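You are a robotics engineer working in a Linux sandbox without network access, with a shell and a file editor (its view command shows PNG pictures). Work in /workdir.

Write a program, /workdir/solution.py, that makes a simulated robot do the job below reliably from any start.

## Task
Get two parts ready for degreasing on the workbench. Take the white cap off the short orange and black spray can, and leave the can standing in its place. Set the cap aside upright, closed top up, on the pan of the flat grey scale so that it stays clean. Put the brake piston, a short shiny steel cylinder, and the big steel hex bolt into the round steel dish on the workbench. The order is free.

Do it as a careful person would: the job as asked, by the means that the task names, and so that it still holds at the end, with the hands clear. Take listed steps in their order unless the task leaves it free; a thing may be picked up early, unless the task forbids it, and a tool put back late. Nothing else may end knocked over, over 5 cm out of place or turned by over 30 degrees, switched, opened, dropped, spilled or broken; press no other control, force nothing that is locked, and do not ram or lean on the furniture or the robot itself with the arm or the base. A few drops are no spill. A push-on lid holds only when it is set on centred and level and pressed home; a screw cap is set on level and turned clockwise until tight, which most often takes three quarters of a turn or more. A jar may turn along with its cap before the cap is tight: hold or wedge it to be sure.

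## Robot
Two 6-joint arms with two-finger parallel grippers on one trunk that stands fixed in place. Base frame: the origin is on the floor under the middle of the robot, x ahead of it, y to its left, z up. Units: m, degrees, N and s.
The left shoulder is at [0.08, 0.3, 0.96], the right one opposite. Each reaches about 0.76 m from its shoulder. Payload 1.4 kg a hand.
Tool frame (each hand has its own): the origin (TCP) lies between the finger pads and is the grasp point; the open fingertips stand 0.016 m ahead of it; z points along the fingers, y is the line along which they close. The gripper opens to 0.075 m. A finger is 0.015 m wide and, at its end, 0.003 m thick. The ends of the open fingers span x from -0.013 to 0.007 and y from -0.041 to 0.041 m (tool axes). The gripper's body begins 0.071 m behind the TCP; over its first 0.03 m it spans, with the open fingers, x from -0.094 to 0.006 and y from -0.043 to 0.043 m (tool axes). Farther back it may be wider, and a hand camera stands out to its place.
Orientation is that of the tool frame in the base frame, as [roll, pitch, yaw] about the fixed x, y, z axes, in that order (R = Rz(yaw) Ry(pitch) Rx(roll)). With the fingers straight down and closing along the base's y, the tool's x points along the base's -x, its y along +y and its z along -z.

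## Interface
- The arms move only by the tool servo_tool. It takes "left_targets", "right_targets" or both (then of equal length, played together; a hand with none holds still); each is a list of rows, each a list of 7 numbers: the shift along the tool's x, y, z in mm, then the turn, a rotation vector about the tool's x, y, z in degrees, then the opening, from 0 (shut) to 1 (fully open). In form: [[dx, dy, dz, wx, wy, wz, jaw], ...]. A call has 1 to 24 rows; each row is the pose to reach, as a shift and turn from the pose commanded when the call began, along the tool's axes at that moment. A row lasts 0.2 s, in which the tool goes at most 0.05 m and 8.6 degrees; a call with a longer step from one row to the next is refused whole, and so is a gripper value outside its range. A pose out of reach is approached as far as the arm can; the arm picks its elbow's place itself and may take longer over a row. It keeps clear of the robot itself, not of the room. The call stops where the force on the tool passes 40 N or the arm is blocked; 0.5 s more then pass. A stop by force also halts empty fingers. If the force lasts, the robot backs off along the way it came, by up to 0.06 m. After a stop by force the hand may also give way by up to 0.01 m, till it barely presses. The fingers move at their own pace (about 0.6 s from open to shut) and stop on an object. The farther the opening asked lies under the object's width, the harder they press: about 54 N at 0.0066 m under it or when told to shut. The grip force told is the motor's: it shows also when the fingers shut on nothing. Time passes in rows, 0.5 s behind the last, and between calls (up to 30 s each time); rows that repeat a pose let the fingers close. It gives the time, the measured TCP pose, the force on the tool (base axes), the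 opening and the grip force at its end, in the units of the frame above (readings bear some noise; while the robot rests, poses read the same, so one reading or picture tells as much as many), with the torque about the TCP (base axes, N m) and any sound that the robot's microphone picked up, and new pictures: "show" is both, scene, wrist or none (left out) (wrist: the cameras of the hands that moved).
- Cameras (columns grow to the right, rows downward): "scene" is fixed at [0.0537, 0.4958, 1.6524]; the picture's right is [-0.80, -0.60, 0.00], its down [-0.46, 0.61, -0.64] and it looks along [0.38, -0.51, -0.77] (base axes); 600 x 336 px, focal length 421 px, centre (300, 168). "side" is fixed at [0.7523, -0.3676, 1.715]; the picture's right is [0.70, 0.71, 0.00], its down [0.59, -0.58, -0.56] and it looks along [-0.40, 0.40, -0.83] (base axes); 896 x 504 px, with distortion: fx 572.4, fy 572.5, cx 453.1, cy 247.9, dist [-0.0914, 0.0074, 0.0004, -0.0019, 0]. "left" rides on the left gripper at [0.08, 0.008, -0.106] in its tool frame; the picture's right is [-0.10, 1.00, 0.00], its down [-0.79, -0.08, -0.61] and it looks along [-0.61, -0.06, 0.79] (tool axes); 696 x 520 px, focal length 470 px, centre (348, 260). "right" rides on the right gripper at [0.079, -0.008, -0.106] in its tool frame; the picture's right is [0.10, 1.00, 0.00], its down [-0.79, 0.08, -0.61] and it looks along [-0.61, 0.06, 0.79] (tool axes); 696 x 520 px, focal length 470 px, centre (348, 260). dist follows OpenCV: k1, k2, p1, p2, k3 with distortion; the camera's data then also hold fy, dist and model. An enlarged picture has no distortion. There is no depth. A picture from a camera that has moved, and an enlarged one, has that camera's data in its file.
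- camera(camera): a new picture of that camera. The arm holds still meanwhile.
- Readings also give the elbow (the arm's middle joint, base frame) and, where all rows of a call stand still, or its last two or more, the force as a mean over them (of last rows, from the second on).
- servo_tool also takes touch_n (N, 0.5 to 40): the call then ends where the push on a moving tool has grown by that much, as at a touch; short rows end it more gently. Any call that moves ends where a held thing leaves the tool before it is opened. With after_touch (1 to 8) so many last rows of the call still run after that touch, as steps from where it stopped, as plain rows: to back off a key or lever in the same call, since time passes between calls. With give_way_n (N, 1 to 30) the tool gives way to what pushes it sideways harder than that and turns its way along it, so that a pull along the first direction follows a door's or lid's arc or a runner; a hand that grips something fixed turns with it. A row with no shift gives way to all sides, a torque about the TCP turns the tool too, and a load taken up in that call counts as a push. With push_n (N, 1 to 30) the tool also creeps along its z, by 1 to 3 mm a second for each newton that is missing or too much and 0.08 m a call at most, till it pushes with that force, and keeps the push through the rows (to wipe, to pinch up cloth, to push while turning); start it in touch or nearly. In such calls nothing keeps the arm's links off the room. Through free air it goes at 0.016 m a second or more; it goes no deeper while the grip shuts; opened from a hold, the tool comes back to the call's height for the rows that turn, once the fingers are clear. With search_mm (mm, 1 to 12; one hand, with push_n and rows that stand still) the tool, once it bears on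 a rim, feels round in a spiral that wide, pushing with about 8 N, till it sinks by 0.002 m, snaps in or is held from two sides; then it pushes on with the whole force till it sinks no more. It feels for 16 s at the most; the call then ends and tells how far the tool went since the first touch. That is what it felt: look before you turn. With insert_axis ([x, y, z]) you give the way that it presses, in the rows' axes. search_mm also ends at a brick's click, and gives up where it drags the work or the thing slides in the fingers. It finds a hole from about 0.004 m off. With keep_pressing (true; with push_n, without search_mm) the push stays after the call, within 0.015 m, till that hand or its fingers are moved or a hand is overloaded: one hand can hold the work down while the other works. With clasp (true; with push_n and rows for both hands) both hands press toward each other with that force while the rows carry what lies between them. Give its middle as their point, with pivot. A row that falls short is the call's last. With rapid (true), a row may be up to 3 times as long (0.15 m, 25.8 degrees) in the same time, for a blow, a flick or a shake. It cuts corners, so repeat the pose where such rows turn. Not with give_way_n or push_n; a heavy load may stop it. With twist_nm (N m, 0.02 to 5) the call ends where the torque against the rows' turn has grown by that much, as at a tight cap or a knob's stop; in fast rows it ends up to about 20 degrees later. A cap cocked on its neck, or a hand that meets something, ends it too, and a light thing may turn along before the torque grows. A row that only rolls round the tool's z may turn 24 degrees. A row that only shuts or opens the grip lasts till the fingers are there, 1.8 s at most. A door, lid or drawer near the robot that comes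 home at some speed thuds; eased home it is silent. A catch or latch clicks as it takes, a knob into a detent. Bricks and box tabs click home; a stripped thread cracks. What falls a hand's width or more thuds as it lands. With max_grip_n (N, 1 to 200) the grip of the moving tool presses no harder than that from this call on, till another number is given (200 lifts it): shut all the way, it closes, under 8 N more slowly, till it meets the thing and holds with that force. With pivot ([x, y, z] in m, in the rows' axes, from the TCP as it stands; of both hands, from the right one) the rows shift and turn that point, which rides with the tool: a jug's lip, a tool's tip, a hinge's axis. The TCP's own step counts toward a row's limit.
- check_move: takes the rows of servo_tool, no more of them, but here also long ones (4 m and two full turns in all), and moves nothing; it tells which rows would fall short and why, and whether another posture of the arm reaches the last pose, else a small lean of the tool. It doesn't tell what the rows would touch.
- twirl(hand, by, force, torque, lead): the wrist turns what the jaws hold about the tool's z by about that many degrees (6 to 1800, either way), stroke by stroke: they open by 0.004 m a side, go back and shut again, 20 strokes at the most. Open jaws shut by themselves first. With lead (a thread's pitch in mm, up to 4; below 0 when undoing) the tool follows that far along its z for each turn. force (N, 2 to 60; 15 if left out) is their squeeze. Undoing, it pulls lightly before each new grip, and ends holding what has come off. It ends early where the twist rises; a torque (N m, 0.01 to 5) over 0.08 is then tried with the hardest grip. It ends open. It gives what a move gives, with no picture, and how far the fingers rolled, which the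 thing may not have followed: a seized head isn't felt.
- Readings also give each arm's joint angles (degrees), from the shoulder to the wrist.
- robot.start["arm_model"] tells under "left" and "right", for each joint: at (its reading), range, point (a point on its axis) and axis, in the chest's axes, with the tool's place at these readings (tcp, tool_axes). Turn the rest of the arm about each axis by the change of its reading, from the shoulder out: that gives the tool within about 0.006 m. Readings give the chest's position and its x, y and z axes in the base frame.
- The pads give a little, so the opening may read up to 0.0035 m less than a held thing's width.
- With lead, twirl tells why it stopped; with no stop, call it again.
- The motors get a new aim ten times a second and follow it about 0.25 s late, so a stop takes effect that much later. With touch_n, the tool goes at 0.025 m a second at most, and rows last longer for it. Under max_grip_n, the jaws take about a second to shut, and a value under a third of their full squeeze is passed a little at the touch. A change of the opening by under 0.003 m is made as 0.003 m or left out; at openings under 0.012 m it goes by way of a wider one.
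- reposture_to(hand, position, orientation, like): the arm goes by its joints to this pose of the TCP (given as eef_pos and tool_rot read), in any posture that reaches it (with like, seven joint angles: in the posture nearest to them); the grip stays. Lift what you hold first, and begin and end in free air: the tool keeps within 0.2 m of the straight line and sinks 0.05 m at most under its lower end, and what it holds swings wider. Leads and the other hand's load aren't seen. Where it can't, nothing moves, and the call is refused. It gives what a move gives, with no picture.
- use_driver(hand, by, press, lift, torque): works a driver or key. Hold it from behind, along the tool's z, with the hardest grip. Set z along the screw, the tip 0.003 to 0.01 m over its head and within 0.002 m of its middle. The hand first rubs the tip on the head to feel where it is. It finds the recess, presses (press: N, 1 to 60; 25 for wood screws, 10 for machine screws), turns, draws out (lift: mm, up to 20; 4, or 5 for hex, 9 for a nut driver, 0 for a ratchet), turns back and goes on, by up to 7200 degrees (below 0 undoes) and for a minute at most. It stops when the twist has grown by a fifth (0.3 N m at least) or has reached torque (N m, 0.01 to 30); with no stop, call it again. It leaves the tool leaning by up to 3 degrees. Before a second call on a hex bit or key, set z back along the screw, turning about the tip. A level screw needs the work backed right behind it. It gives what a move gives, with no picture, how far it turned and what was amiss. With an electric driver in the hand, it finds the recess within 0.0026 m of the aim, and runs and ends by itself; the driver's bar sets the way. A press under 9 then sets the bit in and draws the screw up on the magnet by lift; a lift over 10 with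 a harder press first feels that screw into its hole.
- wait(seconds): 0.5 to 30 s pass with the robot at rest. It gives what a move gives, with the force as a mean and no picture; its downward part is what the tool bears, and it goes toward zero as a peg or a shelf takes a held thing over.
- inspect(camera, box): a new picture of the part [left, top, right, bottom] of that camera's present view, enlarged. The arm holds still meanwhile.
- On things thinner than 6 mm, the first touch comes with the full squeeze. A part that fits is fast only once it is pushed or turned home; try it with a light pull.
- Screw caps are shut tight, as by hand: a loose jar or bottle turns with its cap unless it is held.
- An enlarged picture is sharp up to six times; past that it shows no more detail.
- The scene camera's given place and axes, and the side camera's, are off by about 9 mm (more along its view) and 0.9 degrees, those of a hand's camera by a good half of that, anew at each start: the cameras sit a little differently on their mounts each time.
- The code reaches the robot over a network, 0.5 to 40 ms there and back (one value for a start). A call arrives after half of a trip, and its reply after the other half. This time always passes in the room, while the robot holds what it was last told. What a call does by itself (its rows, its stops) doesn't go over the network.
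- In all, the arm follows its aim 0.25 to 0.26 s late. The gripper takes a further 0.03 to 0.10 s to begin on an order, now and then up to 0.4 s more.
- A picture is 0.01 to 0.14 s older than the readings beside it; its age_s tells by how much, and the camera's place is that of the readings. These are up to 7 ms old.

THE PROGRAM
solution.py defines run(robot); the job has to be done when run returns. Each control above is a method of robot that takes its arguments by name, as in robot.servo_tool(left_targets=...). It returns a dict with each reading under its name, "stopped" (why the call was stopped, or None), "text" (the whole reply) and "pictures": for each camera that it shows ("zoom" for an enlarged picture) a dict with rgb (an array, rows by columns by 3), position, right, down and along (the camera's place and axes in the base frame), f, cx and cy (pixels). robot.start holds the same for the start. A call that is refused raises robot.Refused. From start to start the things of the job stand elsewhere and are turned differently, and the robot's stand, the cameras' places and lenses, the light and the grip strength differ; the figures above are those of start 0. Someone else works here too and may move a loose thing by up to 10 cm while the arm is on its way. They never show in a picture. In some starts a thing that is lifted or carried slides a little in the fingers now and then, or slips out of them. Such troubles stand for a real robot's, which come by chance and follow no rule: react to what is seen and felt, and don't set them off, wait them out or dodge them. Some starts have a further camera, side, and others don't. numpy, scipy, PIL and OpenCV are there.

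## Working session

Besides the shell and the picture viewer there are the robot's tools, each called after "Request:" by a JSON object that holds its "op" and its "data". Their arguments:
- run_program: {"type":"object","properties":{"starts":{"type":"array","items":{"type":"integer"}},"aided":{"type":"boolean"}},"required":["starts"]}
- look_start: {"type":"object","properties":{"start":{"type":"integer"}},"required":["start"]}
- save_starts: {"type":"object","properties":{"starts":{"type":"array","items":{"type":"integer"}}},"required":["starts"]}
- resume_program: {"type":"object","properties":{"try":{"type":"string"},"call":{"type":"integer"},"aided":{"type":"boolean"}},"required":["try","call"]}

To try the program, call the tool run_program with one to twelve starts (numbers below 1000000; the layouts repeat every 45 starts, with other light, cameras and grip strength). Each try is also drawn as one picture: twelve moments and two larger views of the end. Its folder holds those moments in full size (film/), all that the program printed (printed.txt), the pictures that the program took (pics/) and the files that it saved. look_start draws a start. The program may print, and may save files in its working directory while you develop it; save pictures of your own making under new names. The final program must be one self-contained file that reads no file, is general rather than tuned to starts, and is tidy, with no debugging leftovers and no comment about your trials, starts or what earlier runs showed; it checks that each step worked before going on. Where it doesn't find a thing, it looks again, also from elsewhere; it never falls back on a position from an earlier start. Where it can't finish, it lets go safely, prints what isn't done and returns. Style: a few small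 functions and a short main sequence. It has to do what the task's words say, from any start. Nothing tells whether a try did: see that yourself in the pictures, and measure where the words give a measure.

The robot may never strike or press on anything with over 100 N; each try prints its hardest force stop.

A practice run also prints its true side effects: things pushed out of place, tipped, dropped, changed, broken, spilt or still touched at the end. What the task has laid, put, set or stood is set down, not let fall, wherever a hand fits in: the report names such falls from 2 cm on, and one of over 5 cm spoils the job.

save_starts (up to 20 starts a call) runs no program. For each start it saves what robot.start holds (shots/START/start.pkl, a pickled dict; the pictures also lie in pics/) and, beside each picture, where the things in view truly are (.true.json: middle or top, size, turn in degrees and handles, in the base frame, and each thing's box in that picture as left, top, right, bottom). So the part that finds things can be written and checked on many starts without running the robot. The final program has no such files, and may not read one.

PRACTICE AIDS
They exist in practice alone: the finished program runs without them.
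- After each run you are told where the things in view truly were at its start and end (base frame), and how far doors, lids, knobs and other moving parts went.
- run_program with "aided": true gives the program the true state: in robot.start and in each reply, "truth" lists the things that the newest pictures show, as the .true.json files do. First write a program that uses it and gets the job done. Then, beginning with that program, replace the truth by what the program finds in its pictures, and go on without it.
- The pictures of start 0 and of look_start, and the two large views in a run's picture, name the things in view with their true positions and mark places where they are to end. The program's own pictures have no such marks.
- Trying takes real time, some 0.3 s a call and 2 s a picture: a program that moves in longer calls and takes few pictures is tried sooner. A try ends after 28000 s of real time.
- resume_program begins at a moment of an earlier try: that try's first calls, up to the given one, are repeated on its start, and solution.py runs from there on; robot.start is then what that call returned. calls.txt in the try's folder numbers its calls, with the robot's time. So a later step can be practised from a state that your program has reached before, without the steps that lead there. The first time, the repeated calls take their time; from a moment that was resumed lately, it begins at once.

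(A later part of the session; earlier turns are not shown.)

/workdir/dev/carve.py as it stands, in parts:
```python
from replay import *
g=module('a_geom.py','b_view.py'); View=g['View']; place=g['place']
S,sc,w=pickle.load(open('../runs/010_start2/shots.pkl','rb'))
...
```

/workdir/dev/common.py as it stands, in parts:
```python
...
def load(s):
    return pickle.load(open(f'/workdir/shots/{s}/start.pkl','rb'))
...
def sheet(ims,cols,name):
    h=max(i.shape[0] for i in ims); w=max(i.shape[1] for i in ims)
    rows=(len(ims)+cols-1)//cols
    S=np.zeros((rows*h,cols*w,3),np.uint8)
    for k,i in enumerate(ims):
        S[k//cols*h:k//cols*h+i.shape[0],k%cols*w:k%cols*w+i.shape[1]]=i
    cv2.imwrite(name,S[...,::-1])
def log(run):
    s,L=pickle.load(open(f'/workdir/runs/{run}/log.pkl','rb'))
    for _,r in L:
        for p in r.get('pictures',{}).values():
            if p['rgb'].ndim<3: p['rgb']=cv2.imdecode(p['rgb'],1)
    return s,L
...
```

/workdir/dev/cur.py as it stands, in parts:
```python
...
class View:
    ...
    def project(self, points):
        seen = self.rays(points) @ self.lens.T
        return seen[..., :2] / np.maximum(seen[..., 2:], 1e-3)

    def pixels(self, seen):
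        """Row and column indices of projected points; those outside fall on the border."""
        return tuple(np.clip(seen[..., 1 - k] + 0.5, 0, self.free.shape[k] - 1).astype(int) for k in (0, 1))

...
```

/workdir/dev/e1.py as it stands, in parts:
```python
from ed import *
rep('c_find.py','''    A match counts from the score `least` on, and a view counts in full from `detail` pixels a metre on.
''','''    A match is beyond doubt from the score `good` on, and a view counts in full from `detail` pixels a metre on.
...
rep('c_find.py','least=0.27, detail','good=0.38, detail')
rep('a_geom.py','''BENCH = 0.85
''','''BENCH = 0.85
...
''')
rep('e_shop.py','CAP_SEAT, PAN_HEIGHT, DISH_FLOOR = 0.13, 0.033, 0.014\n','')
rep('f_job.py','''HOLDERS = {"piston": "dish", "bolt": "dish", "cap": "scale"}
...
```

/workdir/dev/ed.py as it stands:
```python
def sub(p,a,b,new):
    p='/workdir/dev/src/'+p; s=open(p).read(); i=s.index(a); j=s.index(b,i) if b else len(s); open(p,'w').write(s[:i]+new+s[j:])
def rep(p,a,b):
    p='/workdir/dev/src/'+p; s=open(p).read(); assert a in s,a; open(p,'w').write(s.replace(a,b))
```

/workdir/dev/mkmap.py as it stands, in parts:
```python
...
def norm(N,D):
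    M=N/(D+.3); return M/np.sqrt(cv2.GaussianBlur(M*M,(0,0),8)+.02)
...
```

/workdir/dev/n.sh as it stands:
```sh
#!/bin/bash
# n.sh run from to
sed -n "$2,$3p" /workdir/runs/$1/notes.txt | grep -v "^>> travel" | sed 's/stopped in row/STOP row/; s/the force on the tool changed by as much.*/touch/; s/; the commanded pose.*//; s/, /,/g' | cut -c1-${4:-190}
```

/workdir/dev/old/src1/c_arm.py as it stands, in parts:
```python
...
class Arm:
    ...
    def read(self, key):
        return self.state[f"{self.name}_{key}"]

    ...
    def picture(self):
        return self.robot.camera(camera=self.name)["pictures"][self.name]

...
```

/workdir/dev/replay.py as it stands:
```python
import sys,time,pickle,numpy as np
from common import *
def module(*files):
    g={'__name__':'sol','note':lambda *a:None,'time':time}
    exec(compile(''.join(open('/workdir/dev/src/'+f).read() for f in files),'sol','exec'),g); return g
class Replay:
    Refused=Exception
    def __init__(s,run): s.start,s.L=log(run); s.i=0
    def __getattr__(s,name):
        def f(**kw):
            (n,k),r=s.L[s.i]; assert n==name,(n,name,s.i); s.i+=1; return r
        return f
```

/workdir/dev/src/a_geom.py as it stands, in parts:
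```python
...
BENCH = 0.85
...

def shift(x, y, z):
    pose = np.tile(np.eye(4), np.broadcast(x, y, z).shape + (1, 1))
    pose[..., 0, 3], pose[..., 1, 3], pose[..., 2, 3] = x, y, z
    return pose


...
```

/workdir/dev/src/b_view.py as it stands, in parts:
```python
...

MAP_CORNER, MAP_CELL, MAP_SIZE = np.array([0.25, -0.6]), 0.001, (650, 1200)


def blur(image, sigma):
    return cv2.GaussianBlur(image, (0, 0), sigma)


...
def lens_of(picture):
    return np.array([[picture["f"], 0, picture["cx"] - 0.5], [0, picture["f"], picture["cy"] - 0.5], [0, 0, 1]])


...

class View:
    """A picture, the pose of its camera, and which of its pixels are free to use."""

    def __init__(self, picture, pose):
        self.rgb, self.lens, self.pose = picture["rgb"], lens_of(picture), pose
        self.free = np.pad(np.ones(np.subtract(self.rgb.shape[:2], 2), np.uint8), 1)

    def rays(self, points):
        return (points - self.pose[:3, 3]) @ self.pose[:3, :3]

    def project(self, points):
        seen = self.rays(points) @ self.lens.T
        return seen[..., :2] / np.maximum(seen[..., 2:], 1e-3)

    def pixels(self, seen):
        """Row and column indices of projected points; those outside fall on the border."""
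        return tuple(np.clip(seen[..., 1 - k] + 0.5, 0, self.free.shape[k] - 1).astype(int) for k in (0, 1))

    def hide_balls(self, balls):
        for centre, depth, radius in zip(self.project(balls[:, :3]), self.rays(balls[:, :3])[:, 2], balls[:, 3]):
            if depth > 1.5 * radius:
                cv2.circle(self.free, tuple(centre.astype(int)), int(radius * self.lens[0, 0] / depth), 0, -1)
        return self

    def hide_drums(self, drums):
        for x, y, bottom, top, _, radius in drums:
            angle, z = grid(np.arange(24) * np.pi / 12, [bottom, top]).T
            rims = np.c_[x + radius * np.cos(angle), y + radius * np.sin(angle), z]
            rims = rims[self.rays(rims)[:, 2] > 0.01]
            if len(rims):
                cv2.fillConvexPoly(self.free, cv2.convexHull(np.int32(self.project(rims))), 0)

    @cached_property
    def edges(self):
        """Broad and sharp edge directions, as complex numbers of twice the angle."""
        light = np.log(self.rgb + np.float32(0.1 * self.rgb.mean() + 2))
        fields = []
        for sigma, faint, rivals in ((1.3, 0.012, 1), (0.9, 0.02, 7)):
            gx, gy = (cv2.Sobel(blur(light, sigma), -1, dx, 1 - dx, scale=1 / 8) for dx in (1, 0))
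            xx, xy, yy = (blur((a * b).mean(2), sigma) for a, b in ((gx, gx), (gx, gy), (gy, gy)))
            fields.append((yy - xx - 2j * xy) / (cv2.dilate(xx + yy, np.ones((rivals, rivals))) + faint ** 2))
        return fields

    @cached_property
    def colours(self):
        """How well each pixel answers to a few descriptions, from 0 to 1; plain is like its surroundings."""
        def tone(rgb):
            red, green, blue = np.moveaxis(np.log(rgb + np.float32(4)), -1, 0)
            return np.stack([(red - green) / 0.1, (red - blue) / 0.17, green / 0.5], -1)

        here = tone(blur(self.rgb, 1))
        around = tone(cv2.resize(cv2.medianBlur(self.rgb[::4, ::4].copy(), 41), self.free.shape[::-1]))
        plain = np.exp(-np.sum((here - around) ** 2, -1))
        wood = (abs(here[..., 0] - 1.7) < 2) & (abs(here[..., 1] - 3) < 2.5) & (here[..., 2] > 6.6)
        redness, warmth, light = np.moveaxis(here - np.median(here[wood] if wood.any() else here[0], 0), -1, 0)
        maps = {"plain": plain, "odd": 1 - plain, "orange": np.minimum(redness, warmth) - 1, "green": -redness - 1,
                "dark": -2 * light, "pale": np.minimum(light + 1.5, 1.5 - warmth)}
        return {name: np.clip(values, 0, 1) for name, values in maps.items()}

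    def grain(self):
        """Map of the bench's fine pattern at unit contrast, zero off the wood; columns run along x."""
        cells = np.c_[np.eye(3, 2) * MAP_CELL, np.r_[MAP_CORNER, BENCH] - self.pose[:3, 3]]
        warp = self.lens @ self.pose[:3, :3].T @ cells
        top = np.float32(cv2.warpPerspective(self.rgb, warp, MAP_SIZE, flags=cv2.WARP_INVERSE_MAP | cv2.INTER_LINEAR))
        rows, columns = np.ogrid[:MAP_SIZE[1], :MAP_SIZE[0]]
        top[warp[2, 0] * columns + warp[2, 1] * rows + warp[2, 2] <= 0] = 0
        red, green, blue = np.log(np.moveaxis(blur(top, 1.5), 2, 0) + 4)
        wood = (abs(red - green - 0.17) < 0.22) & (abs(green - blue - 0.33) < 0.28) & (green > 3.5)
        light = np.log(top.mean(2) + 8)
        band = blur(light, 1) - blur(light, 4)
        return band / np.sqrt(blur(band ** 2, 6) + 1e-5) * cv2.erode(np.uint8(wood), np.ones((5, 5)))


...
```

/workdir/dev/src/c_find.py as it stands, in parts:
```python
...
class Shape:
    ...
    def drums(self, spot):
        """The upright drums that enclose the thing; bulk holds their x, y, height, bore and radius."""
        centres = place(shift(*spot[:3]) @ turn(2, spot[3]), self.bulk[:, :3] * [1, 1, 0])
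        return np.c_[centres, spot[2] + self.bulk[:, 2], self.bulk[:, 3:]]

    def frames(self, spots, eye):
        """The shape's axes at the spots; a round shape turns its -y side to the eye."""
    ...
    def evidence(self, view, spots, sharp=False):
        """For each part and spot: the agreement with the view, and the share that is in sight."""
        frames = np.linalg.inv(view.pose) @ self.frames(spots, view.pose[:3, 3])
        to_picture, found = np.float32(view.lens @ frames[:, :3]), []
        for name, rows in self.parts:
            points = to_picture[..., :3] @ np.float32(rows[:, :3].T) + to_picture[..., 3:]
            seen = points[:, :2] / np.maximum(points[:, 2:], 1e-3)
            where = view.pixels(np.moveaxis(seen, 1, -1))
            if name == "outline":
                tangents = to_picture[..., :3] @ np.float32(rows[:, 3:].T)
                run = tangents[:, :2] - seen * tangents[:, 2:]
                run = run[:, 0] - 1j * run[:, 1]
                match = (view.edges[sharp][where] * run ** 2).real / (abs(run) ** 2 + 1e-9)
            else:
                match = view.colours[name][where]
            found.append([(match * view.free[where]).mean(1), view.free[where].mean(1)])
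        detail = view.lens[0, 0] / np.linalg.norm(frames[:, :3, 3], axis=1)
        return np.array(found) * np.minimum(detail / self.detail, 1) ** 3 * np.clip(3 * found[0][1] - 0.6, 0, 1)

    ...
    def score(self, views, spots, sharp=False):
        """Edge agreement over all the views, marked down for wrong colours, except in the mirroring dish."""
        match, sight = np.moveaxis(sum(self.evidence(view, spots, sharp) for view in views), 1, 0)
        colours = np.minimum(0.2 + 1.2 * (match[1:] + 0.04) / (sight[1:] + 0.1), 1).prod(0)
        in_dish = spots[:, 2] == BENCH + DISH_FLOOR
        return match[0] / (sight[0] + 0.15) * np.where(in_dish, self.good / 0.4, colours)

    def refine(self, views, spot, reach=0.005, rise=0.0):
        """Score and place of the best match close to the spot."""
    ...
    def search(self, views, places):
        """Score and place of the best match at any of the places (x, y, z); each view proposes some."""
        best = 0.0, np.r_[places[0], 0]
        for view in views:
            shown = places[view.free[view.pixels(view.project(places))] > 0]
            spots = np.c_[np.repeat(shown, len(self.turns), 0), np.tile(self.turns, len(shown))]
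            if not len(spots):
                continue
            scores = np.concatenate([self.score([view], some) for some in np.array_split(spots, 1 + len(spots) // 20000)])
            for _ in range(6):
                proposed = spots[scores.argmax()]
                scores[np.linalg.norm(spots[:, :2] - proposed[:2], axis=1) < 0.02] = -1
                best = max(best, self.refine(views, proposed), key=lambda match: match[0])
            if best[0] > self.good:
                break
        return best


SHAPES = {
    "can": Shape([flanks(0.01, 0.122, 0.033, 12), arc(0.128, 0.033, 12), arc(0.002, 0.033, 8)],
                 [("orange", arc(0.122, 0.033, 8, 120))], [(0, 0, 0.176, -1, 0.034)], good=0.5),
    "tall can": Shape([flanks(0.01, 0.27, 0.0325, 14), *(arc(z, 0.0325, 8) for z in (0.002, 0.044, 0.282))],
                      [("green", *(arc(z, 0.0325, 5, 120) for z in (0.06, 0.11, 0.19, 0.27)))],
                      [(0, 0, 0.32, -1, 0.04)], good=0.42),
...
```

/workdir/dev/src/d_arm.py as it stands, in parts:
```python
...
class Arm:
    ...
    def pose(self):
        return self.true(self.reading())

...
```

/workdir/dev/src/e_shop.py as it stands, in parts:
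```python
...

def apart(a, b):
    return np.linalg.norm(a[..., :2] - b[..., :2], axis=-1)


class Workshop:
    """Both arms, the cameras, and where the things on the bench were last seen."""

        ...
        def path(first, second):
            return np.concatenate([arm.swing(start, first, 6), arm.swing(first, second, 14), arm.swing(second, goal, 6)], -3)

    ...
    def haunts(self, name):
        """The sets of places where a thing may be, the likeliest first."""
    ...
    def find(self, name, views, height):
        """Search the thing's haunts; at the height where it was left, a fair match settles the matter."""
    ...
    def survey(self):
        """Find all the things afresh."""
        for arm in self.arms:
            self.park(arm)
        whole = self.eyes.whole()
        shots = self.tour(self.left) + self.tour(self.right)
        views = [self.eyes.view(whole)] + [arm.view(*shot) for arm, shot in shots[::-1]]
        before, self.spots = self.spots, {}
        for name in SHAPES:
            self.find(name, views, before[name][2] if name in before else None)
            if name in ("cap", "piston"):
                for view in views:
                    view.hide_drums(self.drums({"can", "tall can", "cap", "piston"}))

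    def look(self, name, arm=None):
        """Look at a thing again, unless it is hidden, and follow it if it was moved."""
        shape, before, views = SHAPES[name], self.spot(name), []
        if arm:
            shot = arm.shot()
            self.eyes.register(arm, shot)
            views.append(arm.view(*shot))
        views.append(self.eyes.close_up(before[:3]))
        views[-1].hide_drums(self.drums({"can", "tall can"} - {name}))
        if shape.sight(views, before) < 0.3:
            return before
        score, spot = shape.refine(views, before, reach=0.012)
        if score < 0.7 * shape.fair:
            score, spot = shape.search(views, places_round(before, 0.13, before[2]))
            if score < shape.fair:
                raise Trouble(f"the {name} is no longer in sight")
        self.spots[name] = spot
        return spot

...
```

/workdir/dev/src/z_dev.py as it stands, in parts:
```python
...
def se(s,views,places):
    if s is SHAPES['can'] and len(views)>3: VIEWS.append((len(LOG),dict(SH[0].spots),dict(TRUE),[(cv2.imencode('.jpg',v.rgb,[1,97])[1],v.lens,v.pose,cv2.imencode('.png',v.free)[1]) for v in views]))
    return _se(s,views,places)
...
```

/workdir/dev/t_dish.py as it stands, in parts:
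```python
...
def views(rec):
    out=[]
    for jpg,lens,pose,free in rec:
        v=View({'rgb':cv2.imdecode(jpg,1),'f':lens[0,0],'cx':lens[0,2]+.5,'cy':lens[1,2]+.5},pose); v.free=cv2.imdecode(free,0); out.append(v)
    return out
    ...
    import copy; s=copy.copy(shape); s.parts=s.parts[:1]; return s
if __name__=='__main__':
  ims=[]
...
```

```bash
cd /workdir/dev; grep -n "search (bolt\|refine (bolt\|TRUE bolt" ../runs/030_start14/notes.txt | cut -c1-150; echo; grep -n "search (piston\|refine (piston\|TRUE piston" ../runs/030_start19/notes.txt | cut -c1-150
```

```text
6:      TRUE bolt [0.631, -0.271, 0.858] yaw -11.0 tilt 0
50:search (bolt 11 (0.2046 [0.3662, -0.3077, 0.864, 6.1771])) [37 12.8s]
51:search (bolt 11 (0.3298 [0.2872, 0.3095, 0.85, 3.1249])) [37 62.2s]
100:refine (bolt (0.1424 [0.2858, 0.3093, 0.85, 3.1549]) moved [-1.5, -0.2, 0.0, 30.0] sight 1.8667) [69 0.0s]
101:search (bolt 2 (0.2617 [0.3842, 0.2538, 0.85, 4.7271])) [69 1.0s]
142:search (bolt 11 (0.2503 [0.4228, -0.3243, 0.864, 1.2166])) [104 3.1s]
143:search (bolt 11 (0.379 [0.2863, 0.3089, 0.85, 3.231])) [104 55.3s]
156:refine (bolt (0.1385 [0.2817, 0.3082, 0.85, 3.2644]) moved [-4.6, -0.7, 0.0, 33.3] sight 1.8667) [112 0.1s]
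157:search (bolt 2 (0.2906 [0.384, 0.2546, 0.85, 4.7204])) [112 1.6s]
203:search (bolt 11 (0.2639 [0.4243, -0.3238, 0.864, 1.2])) [151 2.6s]
204:search (bolt 11 (0.3215 [0.5564, 0.4582, 0.85, 4.4777])) [151 48.2s]
339:search (bolt 11 (0.2423 [0.4543, -0.3059, 0.864, 2.8755])) [249 2.9s]
340:search (bolt 11 (0.3533 [0.287, 0.3093, 0.85, 3.2549])) [249 56.5s]
353:refine (bolt (0.1467 [0.2851, 0.3091, 0.85, 3.1649]) moved [-2.0, -0.2, 0.0, -90.0] sight 1.8667) [257 0.0s]
354:search (bolt 2 (0.2083 [0.3835, 0.2541, 0.85, 4.7271])) [257 1.5s]
396:search (bolt 11 (0.236 [0.4183, -0.3239, 0.864, 1.16])) [292 3.2s]
397:search (bolt 11 (0.3545 [0.2863, 0.309, 0.85, 3.2549])) [292 53.3s]
410:refine (bolt (0.1935 [0.2844, 0.3083, 0.85, 3.2549]) moved [-2.0, -0.7, 0.0, 0.0] sight 1.8667) [300 0.1s]
411:search (bolt 2 (0.2402 [0.3833, 0.2542, 0.85, 4.7271])) [300 1.4s]
454:search (bolt 11 (0.2528 [0.4213, -0.3266, 0.864, 1.3133])) [336 3.8s]
455:search (bolt 11 (0.3197 [0.2863, 0.3095, 0.85, 3.2716])) [336 57.6s]
468:refine (bolt (0.0907 [0.2839, 0.3086, 0.85, 3.1816]) moved [-2.5, -1.0, 0.0, -90.0] sight 1.9) [344 0.1s]
469:search (bolt 2 (0.2971 [0.384, 0.2545, 0.85, 4.7038])) [344 1.7s]
516:search (bolt 11 (0.2558 [0.4192, -0.3236, 0.864, 1.16])) [383 4.9s]
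517:search (bolt 11 (0.3339 [0.2862, 0.3088, 0.85, 3.1316])) [383 42.3s]
530:refine (bolt (0.1568 [0.286, 0.3047, 0.85, 3.2916]) moved [-0.2, -4.1, 0.0, 160.0] sight 1.9) [391 0.1s]
531:search (bolt 2 (0.2214 [0.3839, 0.2545, 0.85, 4.7271])) [391 1.6s]
573:search (bolt 11 (0.2365 [0.4236, -0.3259, 0.864, 1.1033])) [427 2.4s]
574:search (bolt 11 (0.3359 [0.2863, 0.3089, 0.85, 3.2477])) [427 46.4s]
587:refine (bolt (0.0937 [0.2863, 0.3087, 0.85, 3.241]) moved [0.0, -0.2, 0.0, -6.7] sight 1.6333) [435 0.1s]
588:search (bolt 2 (0.2536 [0.2732, 0.3586, 0.85, 4.6877])) [435 1.5s]
631:search (bolt 11 (0.2245 [0.4196, -0.3253, 0.864, 1.2561])) [471 4.6s]
632:search (bolt 11 (0.3431 [0.2865, 0.3088, 0.85, 3.2383])) [471 32.5s]

4:      TRUE piston [0.426, 0.028, 0.865] yaw -75.0 tilt 0
48:search (piston 11 (0.4111 [0.4184, -0.2579, 0.864, 0.0])) [37 1.4s]
49:search (piston 11 (0.7235 [0.4224, 0.025, 0.85, 0.0])) [37 0.5s]
60:      TRUE piston [0.471, 0.087, 0.865] yaw -82.0 tilt 0
61:refine (piston (0.0298 [0.4238, 0.0385, 0.85, 0.0]) moved [1.4, 13.4, 0.0, 0.0] sight 1.7289) [44 0.0s]
62:search (piston 2 (0.3496 [0.4676, 0.0857, 0.85, 0.0])) [44 0.2s]
101:search (piston 11 (0.4456 [0.4202, -0.2532, 0.864, 0.0])) [78 1.4s]
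102:search (piston 11 (0.5281 [0.814, 0.2601, 0.85, 0.0])) [78 3.5s]
145:search (piston 11 (0.4502 [0.4202, -0.2542, 0.864, 0.0])) [114 0.9s]
146:search (piston 11 (0.5473 [0.8135, 0.2601, 0.85, 0.0])) [114 2.0s]
330:search (piston 11 (0.3417 [0.4188, -0.258, 0.864, 0.0])) [245 0.8s]
331:search (piston 11 (0.5647 [0.8147, 0.2594, 0.85, 0.0])) [245 2.0s]
374:search (piston 11 (0.326 [0.417, -0.2585, 0.864, 0.0])) [281 1.7s]
375:search (piston 11 (0.5544 [0.4666, 0.0855, 0.85, 0.0])) [281 4.0s]
385:refine (piston (0.2292 [0.4661, 0.0858, 0.85, 0.0]) moved [-0.6, 0.2, 0.0, 0.0] sight 1.79) [288 0.0s]
386:search (piston 2 (0.4033 [0.573, 0.0514, 0.85, 0.0])) [288 0.1s]
428:search (piston 11 (0.3289 [0.4174, -0.2579, 0.864, 0.0])) [323 1.1s]
429:search (piston 11 (0.5445 [0.466, 0.0852, 0.85, 0.0])) [323 2.3s]
439:refine (piston (0.2486 [0.4662, 0.0867, 0.85, 0.0]) moved [0.1, 1.5, 0.0, 0.0] sight 1.7911) [330 0.0s]
440:search (piston 2 (0.2576 [0.4662, 0.0857, 0.85, 0.0])) [330 0.1s]
481:search (piston 11 (0.3242 [0.4224, -0.2566, 0.864, 0.0])) [365 1.5s]
482:search (piston 11 (0.5572 [0.4666, 0.0855, 0.85, 0.0])) [365 3.9s]
492:refine (piston (0.2195 [0.4654, 0.086, 0.85, 0.0]) moved [-1.2, 0.5, 0.0, 0.0] sight 1.7897) [372 0.0s]
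493:search (piston 2 (0.2183 [0.4656, 0.086, 0.85, 0.0])) [372 0.1s]
534:search (piston 11 (0.3166 [0.4184, -0.258, 0.864, 0.0])) [407 1.0s]
535:search (piston 11 (0.5517 [0.466, 0.085, 0.85, 0.0])) [407 2.1s]
545:refine (piston (0.223 [0.4655, 0.0865, 0.85, 0.0]) moved [-0.6, 1.5, 0.0, 0.0] sight 1.7902) [414 0.0s]
546:search (piston 2 (0.2247 [0.4661, 0.0868, 0.85, 0.0])) [414 0.1s]
588:search (piston 11 (0.3217 [0.4214, -0.2557, 0.864, 0.0])) [449 1.0s]
589:search (piston 11 (0.5769 [0.4665, 0.085, 0.85, 0.0])) [449 2.8s]
```

```bash
cd /workdir/dev; cat common.py | head -40; cat > t_v.py <<'EOF'
# crops of survey views round a true thing: t_v.py run survey_index thing [half]
from t_dish import *
V=pickle.load(open(f'../runs/{sys.argv[1]}/views.pkl','rb')); _,spots,T,rec=V[int(sys.argv[2])]; vs=views(rec); c=T[sys.argv[3]][0]; ims=[]; h=float(sys.argv[4]) if len(sys.argv)>4 else .07
for i,v in enumerate(vs):
    p=v.project(c); s=h*v.lens[0,0]/np.linalg.norm(c-v.pose[:3,3])
    if not(0<p[0]<v.rgb.shape[1] and 0<p[1]<v.rgb.shape[0]): continue
    M=np.array([[140/s,0,140-p[0]*140/s],[0,140/s,140-p[1]*140/s]]); im=cv2.warpAffine(np.uint8(v.rgb*(.6+.4*v.free[...,None])),M,(280,280),flags=cv2.INTER_CUBIC); cv2.putText(im,str(i),(3,14),0,.5,(255,255,0)); ims.append(im)
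sheet(ims,5,'a.png')
EOF
python t_v.py 030_start14 0 bolt; cp a.png b.png; python t_v.py 030_start19 1 piston
```

```text
import pickle, json, glob, os, numpy as np, cv2
def load(s):
    return pickle.load(open(f'/workdir/shots/{s}/start.pkl','rb'))
def truth(s):
    T={}
    for f in glob.glob(f'/workdir/shots/{s}/pics/*.true.json'):
        for t in json.load(open(f))['things']: T.setdefault(t['name'],t)
    return T
def starts():
    return sorted(int(x) for x in os.listdir('/workdir/shots'))
def sheet(ims,cols,name):
    h=max(i.shape[0] for i in ims); w=max(i.shape[1] for i in ims)
    rows=(len(ims)+cols-1)//cols
    S=np.zeros((rows*h,cols*w,3),np.uint8)
    for k,i in enumerate(ims):
        S[k//cols*h:k//cols*h+i.shape[0],k%cols*w:k%cols*w+i.shape[1]]=i
    cv2.imwrite(name,S[...,::-1])
def log(run):
    s,L=pickle.load(open(f'/workdir/runs/{run}/log.pkl','rb'))
    for _,r in L:
        for p in r.get('pictures',{}).values():
            if p['rgb'].ndim<3: p['rgb']=cv2.imdecode(p['rgb'],1)
    return s,L
def pics(run):
    s,L=log(run); out=[]
    for i,(t,r) in enumerate(L):
        for k,p in r.get('pictures',{}).items(): out.append((i+1,k,p,r))
    return s,out
def small(im,f): return cv2.resize(im,None,fx=f,fy=f,interpolation=cv2.INTER_AREA)
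```

View /workdir/dev/b.png

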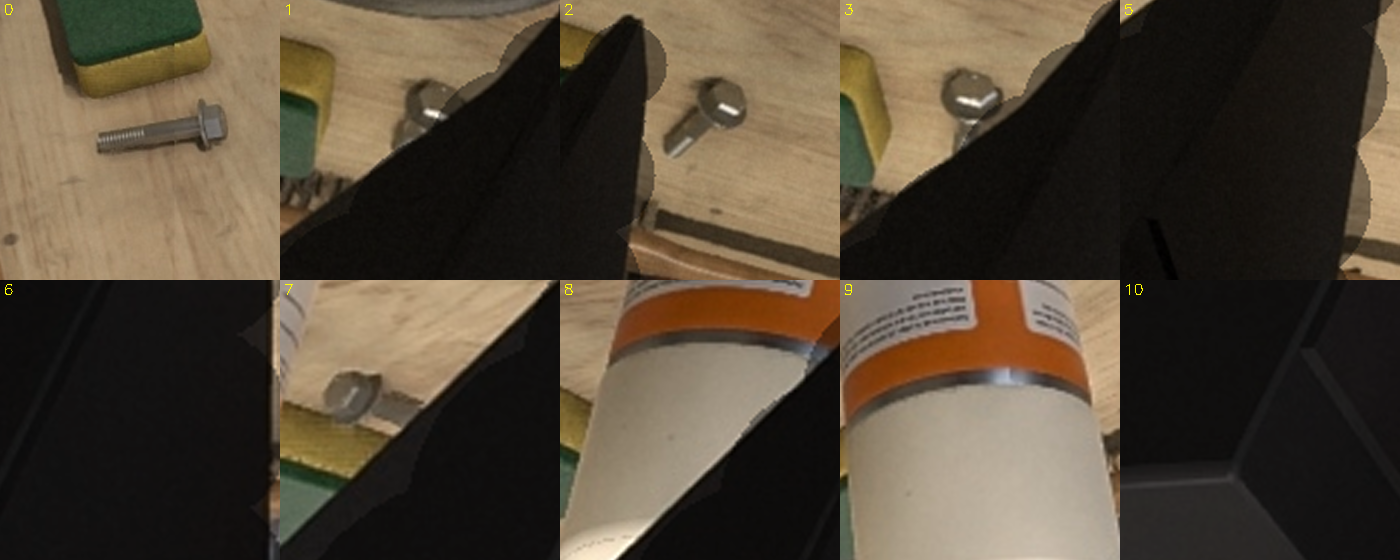

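View /workdir/dev/a.png

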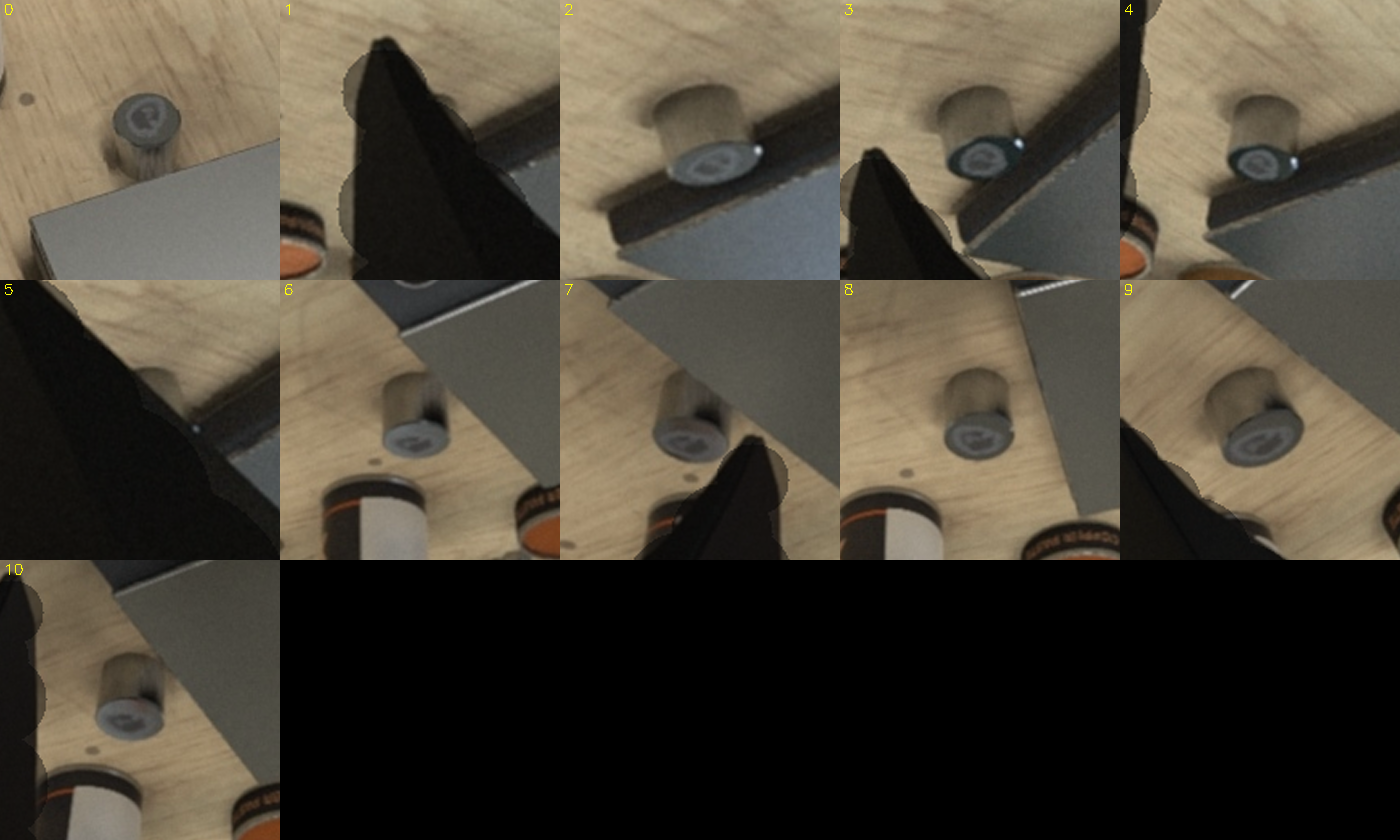

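```bash
cd /workdir/dev; cat t_plan.py | head -12; cat > t_ph.py <<'EOF'
# crops round a base point in a survey: t_ph.py run idx x y [half]
from t_dish import *
ims=[]
for arg in sys.argv[1:]:
    run,idx,x,y=arg.split(','); V=pickle.load(open(f'../runs/{run}/views.pkl','rb')); _,spots,T,rec=V[int(idx)]; vs=views(rec); c=np.array([float(x),float(y),.86]); h=.1; n=0
    for i,v in enumerate(vs):
        p=v.project(c); s=h*v.lens[0,0]/np.linalg.norm(c-v.pose[:3,3])
        if not v.free[v.pixels(p)] or n>=4: continue
        M=np.array([[120/s,0,120-p[0]*120/s],[0,120/s,120-p[1]*120/s]]); im=cv2.warpAffine(np.uint8(v.rgb*(.6+.4*v.free[...,None])),M,(240,240),flags=cv2.INTER_CUBIC); cv2.putText(im,str(i),(3,14),0,.5,(255,255,0)); ims.append(im); n+=1
    ims+=[np.zeros((240,240,3),np.uint8)]*(4-n)
sheet(ims,4,'a.png')
EOF
python t_ph.py 030_start14,0,.287,.309 030_start14,2,.556,.458 030_start19,1,.814,.26; du -sh ../runs/*/views.pkl | tail -30 | awk '{printf "%s ",$1}'; df -h /workdir | tail -1
```

```text
from replay import *
g=module(*sorted(f for f in os.listdir('src') if f[0]<'x')); globals().update({k:v for k,v in g.items() if not k.startswith('__')})
TN={'brake piston':'piston','M10 hex bolt':'bolt','steel parts dish':'dish','scale pan':'scale','lid':'can'}
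np.set_printoptions(suppress=True,linewidth=220,precision=2)
LAST=[]; p0=plan
def plan2(m,*r,**k):
    v,l=p0(m,*r,**k); LAST[:]=[v,np.minimum(np.array(m(*v),float),.99)]; return v,l
g['plan']=plan2
class R: pass
def mk(s):
    r=R(); r.start=load(s); shop=Workshop(r); T=truth(s)
    for a in shop.arms: setp(a,a.polar(*PARK))
6.0M 4.1M 14M 15M 12M 5.1M 7.3M 4.0M 4.0M 4.2M 3.4M 4.1M 17M 5.5M 3.7M 17M 6.2M 3.7M 4.1M 5.9M /dev/vda        252G  5.8G   76G   8% /
```

View /workdir/dev/a.png

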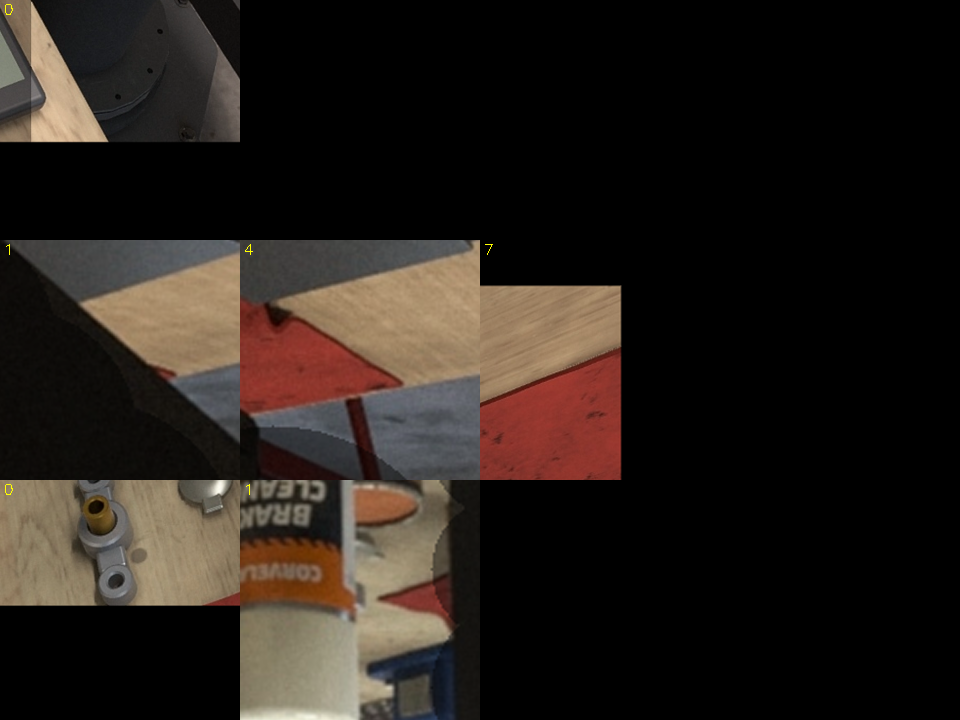

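```bash
cd /workdir/dev; cat replay.py | head -20; cat > e2.py <<'EOF'
from ed import *
sub('b_view.py','class View:','    def rays(','''class View:
    """A picture, the pose of its camera, and for each pixel the level distance up to which the sight is clear."""

    def __init__(self, picture, pose):
        self.rgb, self.lens, self.pose = picture["rgb"], lens_of(picture), pose
        self.clear = np.pad(np.full(np.subtract(self.rgb.shape[:2], 2), FAR, np.float32), 1)

''')
rep('b_view.py','self.free.shape[k]','self.clear.shape[k]')
rep('b_view.py','cv2.circle(self.free,','cv2.circle(self.clear,')
rep('b_view.py','''MAP_CORNER, MAP_CELL, MAP_SIZE = np.array([0.25, -0.6]), 0.001, (650, 1200)
''','''MAP_CORNER, MAP_CELL, MAP_SIZE = np.array([0.25, -0.6]), 0.001, (650, 1200)
FAR = 9.0
''')
rep('b_view.py','''                cv2.fillConvexPoly(self.free, cv2.convexHull(np.int32(self.project(rims))), 0)
''','''                outline = cv2.convexHull(np.int32(self.project(rims)))
                distance = apart(np.array([x, y]), self.pose[:3, 3]) + 0.65 * radius
                self.clear = np.minimum(self.clear, cv2.fillConvexPoly(self.clear.copy(), outline, distance))
        return self
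''')
sub('b_view.py','    @cached_property\n    def colours','    def grain','''    @cached_property
    def colours(self):
        """How well each pixel answers to a few descriptions, from 0 to 1."""
        red, green, blue = np.moveaxis(np.log(blur(self.rgb, 1) + np.float32(4)), -1, 0)
        tone = np.stack([(red - green) / 0.1, (red - blue) / 0.17, green / 0.5], -1)
        few = tone[::8, ::8]
        wood = (abs(few[..., 0] - 1.7) < 1.5) & (abs(few[..., 1] - 3) < 2) & (few[..., 2] > 6.6)
        usual = np.median(few[wood] if wood.any() else few[0], 0)
        weight = np.exp(-np.sum((few - usual) ** 2, -1) / 2)
        nearby = blur((few - usual) * weight[..., None], 6) / (blur(weight, 6)[..., None] + 0.01)
        tone -= usual
        bare = np.exp(-np.sum((tone - cv2.resize(nearby, self.clear.shape[::-1])) ** 2, -1))
        redness, warmth, light = np.moveaxis(tone, -1, 0)
        maps = {"wood": bare, "odd": 1 - bare, "orange": np.minimum(redness, warmth) - 1, "green": -redness - 1,
                "dark": -2 * light, "pale": np.minimum(light + 1.5, 1.5 - warmth)}
        return {name: np.float16(np.clip(values, 0, 1)) for name, values in maps.items()}

''')
s=open('src/c_find.py').read().replace('"plain"','"wood"'); open('src/c_find.py','w').write(s)
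rep('c_find.py','''            found.append([(match * view.free[where]).mean(1), view.free[where].mean(1)])
''','''            shows = view.clear[where] >= (FAR if name == "wood" else distance[:, None])
            found.append([(match * shows).mean(1), shows.mean(1)])
''')
rep('c_find.py','''        to_picture, found = np.float32(view.lens @ frames[:, :3]), []
''','''        to_picture, distance, found = np.float32(view.lens @ frames[:, :3]), apart(spots, view.pose[:3, 3]), []
''')
rep('c_find.py','shown = places[view.free[view.pixels(view.project(places))] > 0]','shown = places[view.clear[view.pixels(view.project(places))] > apart(places, view.pose[:3, 3])]')
rep('e_shop.py','''def apart(a, b):
    return np.linalg.norm(a[..., :2] - b[..., :2], axis=-1)


''','')
rep('a_geom.py','''def shift(x, y, z):''','''def apart(a, b):
    """Level distance between points."""
    return np.linalg.norm(a[..., :2] - b[..., :2], axis=-1)


def shift(x, y, z):''')
sub('e_shop.py','''            if name in ("cap", "piston"):
                for view''','    def look(','''            for view in views:
                view.hide_drums(self.drums({name}))

''')
sub('e_shop.py','''        views[-1].hide_drums''','        if shape.sight','''        for view in views:
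            view.hide_drums(self.drums(set(SHAPES) - {name}))
''')
rep('z_dev.py',"cv2.imencode('.png',v.free)[1]","cv2.imencode('.png',np.uint8(v.clear>0))[1]")
EOF
python e2.py; sed -i 's/v.free=cv2.imdecode(free,0)/v.clear=np.float32(cv2.imdecode(free,0))*FAR/' t_dish.py; sed -i 's/v\.free\[\.\.\.,None\]/(v.clear>0)[...,None]/; s/not v\.free\[/not v.clear[/' t_v.py t_ph.py
cat > t_m.py <<'EOF'
# margins: true score vs. best phantom, for every saved survey with a part on the bench
from t_dish import *
import resource
def cases():
    for f in sorted(glob.glob('../runs/*/views.pkl')):
        V=pickle.load(open(f,'rb')); seen=[]
        for i,(_,spots,T,rec) in enumerate(V):
            if not all(n in T for n in('piston','bolt','can','dish','scale')): continue
            key=np.r_[T['piston'][0],T['bolt'][0]]
            if any(abs(key-k).max()<.01 for k in seen) or min(T[n][0][2]-z for n,z in(('piston',.865),('bolt',.858)))>.004: continue
            seen.append(key); yield f.split('/')[-2]+'.%d'%i,T,rec
def setup(tag,T,rec):
    vs=views(rec); shop=Workshop.__new__(Workshop); shop.spots={}; c=f'cache/sp_{tag}.pkl'
    if os.path.exists(c):
        shop.spots=pickle.load(open(c,'rb'))
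        for v in vs: v.hide_drums(shop.drums(set(shop.spots)))
    else:
        for n in('can','tall can','scale','dish','cap'):
            shop.find(n,vs,None)
            for v in vs: v.hide_drums(shop.drums({n}))
        pickle.dump(shop.spots,open(c,'wb'))
    return vs,shop
def truespot(n,T,shop):
    off=shop.spots['dish'][:2]-T['dish'][0][:2]; return np.r_[T[n][0][:2]+off,BENCH,np.radians(T[n][2]) if n=='bolt' else 0]
def truescore(n,T,shop,vs):
    sp=truespot(n,T,shop); return max((SHAPES[n].refine(vs,sp+[0,0,0,a],reach=.008) for a in((0,np.pi) if n=='bolt' else(0,))),key=lambda m:m[0])
def candidates(sh,vs,places):
    out=[]
    for view in vs:
        shown=places[view.clear[view.pixels(view.project(places))]>apart(places,view.pose[:3,3])]
        spots=np.c_[np.repeat(shown,len(sh.turns),0),np.tile(sh.turns,len(shown))]
        if not len(spots): continue
        sc=np.concatenate([sh.score([view],s) for s in np.array_split(spots,1+len(spots)//20000)])
        for _ in range(6):
            p=spots[sc.argmax()]; sc[apart(spots,p)<.02]=-1; out.append(sh.refine(vs,p))
    return out
if __name__=='__main__':
  for tag,T,rec in list(cases())[int(sys.argv[1])::2]:
    vs,shop=setup(tag,T,rec); row=tag
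    for n in('piston','bolt'):
        if T[n][0][2]>.869: continue
        sc,sp=truescore(n,T,shop,vs); C=candidates(SHAPES[n],vs,list(shop.haunts(n))[-1]); pickle.dump((sp,C),open(f'cache/cand_{tag}_{n}.pkl','wb'))
        near=[c[0] for c in C if apart(c[1],sp)<.006]; ph=max((c for c in C if apart(c[1],sp)>.025),key=lambda c:c[0])
        row+=f' | {n[0]} {sc:.2f} x{len(near)} ph {ph[0]:.2f} {ph[1][:2]}'
        if n=='piston':
            shop.spots[n]=sp
            for v in vs: v.hide_drums(shop.drums({n}))
    print(row,flush=True)
  print(resource.getrusage(0).ru_maxrss//1024,'MB')
EOF
(python t_m.py 0 > o1.txt 2>&1 & python t_m.py 1 > o2.txt 2>&1; wait); sort o1.txt o2.txt
```

```text
import sys,time,pickle,numpy as np
from common import *
def module(*files):
    g={'__name__':'sol','note':lambda *a:None,'time':time}
    exec(compile(''.join(open('/workdir/dev/src/'+f).read() for f in files),'sol','exec'),g); return g
class Replay:
    Refused=Exception
    def __init__(s,run): s.start,s.L=log(run); s.i=0
    def __getattr__(s,name):
        def f(**kw):
            (n,k),r=s.L[s.i]; assert n==name,(n,name,s.i); s.i+=1; return r
        return f
Still running in the background as job /tmp/bash_jobs.1000/b1143ccca631 (pid 21574).
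```

```bash
cd /workdir/dev; sort o1.txt o2.txt; cd /workdir/dev; ./n.sh 030_start22 85 108 200
```

```text
026_start10.0 | p 0.69 x9 ph 0.26 [0.71 0.14] | b 0.46 x5 ph 0.33 [0.64 0.28]
026_start10.1 | b 0.47 x5 ph 0.32 [0.64 0.28]
026_start11.0 | p 0.74 x10 ph 0.37 [0.81 0.26] | b 0.37 x8 ph 0.24 [ 0.41 -0.07]
026_start17.0 | p 0.64 x10 ph 0.27 [0.8 0.3] | b 0.50 x2 ph 0.40 [0.7  0.31]
026_start20.0 | p 0.67 x11 ph 0.36 [0.78 0.28] | b 0.37 x1 ph 0.29 [0.77 0.28]
026_start20.1 | p 0.65 x10 ph 0.36 [0.78 0.29] | b 0.40 x2 ph 0.26 [0.77 0.29]
026_start20.2 | b 0.41 x3 ph 0.29 [0.77 0.29]
026_start20.3 | b 0.28 x4 ph 0.32 [0.77 0.29]
026_start23.0 | p 0.60 x9 ph 0.27 [0.53 0.1 ] | b 0.40 x7 ph 0.33 [0.59 0.09]
026_start28.0 | p 0.82 x11 ph 0.30 [0.78 0.27] | b 0.50 x5 ph 0.24 [0.61 0.03]
026_start28.1 | b 0.47 x8 ph 0.27 [0.66 0.01]
026_start29.0 | p 0.71 x9 ph 0.30 [0.66 0.33] | b 0.46 x8 ph 0.23 [0.73 0.23]
026_start29.1 | p 0.60 x9 ph 0.28 [0.78 0.37] | b 0.49 x8 ph 0.25 [0.5  0.23]
029_start12.0 | p 0.69 x10 ph 0.38 [0.83 0.26] | b 0.52 x3 ph 0.25 [0.84 0.23]
029_start17.0 | p 0.64 x10 ph 0.29 [0.8  0.31] | b 0.50 x2 ph 0.42 [0.7  0.31]
029_start20.0 | p 0.65 x11 ph 0.36 [0.78 0.28] | b 0.40 x1 ph 0.34 [0.77 0.28]
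   #60 121.7 r 3 r [7.2,-0.8,14.7,0.2,0.2,0.0,0.0]  -> (0.4812 -0.1587 0.8866) F (-0.7 0.3 -0.1) w 0.032  
      TRUE piston [0.483,-0.158,0.882] yaw 118.0 tilt 1
   #61 123.2 r 2 r [0.0,0.0,0.0,0.0,0.0,0.0,0.6]  -> (0.4814 -0.1597 0.8862) F (-2.0 0.0 0.9) w 0.0462  
      TRUE piston [0.483,-0.158,0.879] yaw 119.0 tilt 0
   #62 125.8 r 8 r [-26.4,0.3,-54.0,-0.0,-0.0,0.0,0.6]  -> (0.4795 -0.1601 0.9346) F (-0.3 -0.1 -2.3) w 0.0462  
>> fetch  bolt
refine (can (0.7653 [0.5942,0.0604,0.85,0.0]) moved [-0.3,0.3,0.0,0.0] sight 1.0) [63 0.0s]
refine (dish (0.6782 [0.4719,-0.1951,0.85,0.0]) moved [2.1,-1.3,0.0,0.0] sight 0.75) [64 0.0s]
refine (scale (0.7245 [0.513,0.2564,0.85,0.0112]) moved [-2.7,0.3,0.0,5.5] sight 0.9792) [65 0.0s]
plan (plan_pick [-0.6506,30.6504,1.0,45.5497,-0.0063,-0.0101] [0.9,0.85,1.0,0.72,0.73,1.06,2.42,1.86,1.41]) [65 6.3s]
   #66 159.2 r 2 r [0.0,0.0,0.0,0.0,0.0,0.0,0.6]  -> (0.4806 -0.16 0.9375) F (1.5 0.2 -0.5) w 0.0462  
minimise (travel [0.016,0.0,0.01,0.0072]) [66 1.4s]
   #67 169.6 r 18 r [13.8,-135.1,-9.9,36.6,-5.3,67.0,0.6]  -> (0.6011 -0.2186 0.9501) F (-6.2 -0.5 -2.6) w 0.0462  
   #68 170.7 r 1 r [3.9,-1.6,9.4,0.5,0.4,0.1,0.6]  -> (0.6045 -0.2208 0.9452) F (3.1 1.5 3.4) w 0.0462  
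refine (bolt (0.6054 [0.6382,-0.2203,0.85,2.9955]) moved [0.7,1.2,0.0,6.6] sight 1.8921) [70 0.1s]
   #71 176.4 r 5 r [14.6,0.3,57.5,0.4,1.0,-0.4,0.6]  -> (0.6222 -0.2205 0.8858) F (-12.2 -1.4 -0.9) w 0.0462  
      TRUE bolt [0.699,-0.214,0.858] yaw 170.0 tilt 0
   #72 178.3 r 4 r [5.9,-0.5,20.6,-0.2,-0.5,-0.1,0.6]  -> (0.6306 -0.221 0.8694) F (0.5 -0.1 1.0) w 0.0462  
   #73 179.6 r 1 r [4.6,-0.7,2.2,0.0,0.7,-0.3,0.6]  -> (0.6303 -0.2213 0.8685) F (-9.6 -0.8 0.5) w 0.0462  
   #74 180.9 r 1 r [3.9,-0.4,1.5,0.3,0.9,-0.1,0.6]  -> (0.6303 -0.2211 0.8686) F (-1.3 0.1 2.5) w 0.0462  
   #75 182.6 r 2 r [0.0,0.0,0.0,0.0,0.0,0.0,0.0] {'max_grip_n': 200} -> (0.6303 -0.2206 0.8687) F (-2.8 -0.5 2.1) w 0.0  
!! TROUBLE in fetch the fingers shut beside the bolt
   #76 183.9 l 2 r [0.0,0.0,0.0,0.0,0.0,0.0,1.0]  -> (0.2174 0.3289 1.0386) F (1.0 0.8 0.1) w 0.0751  
```

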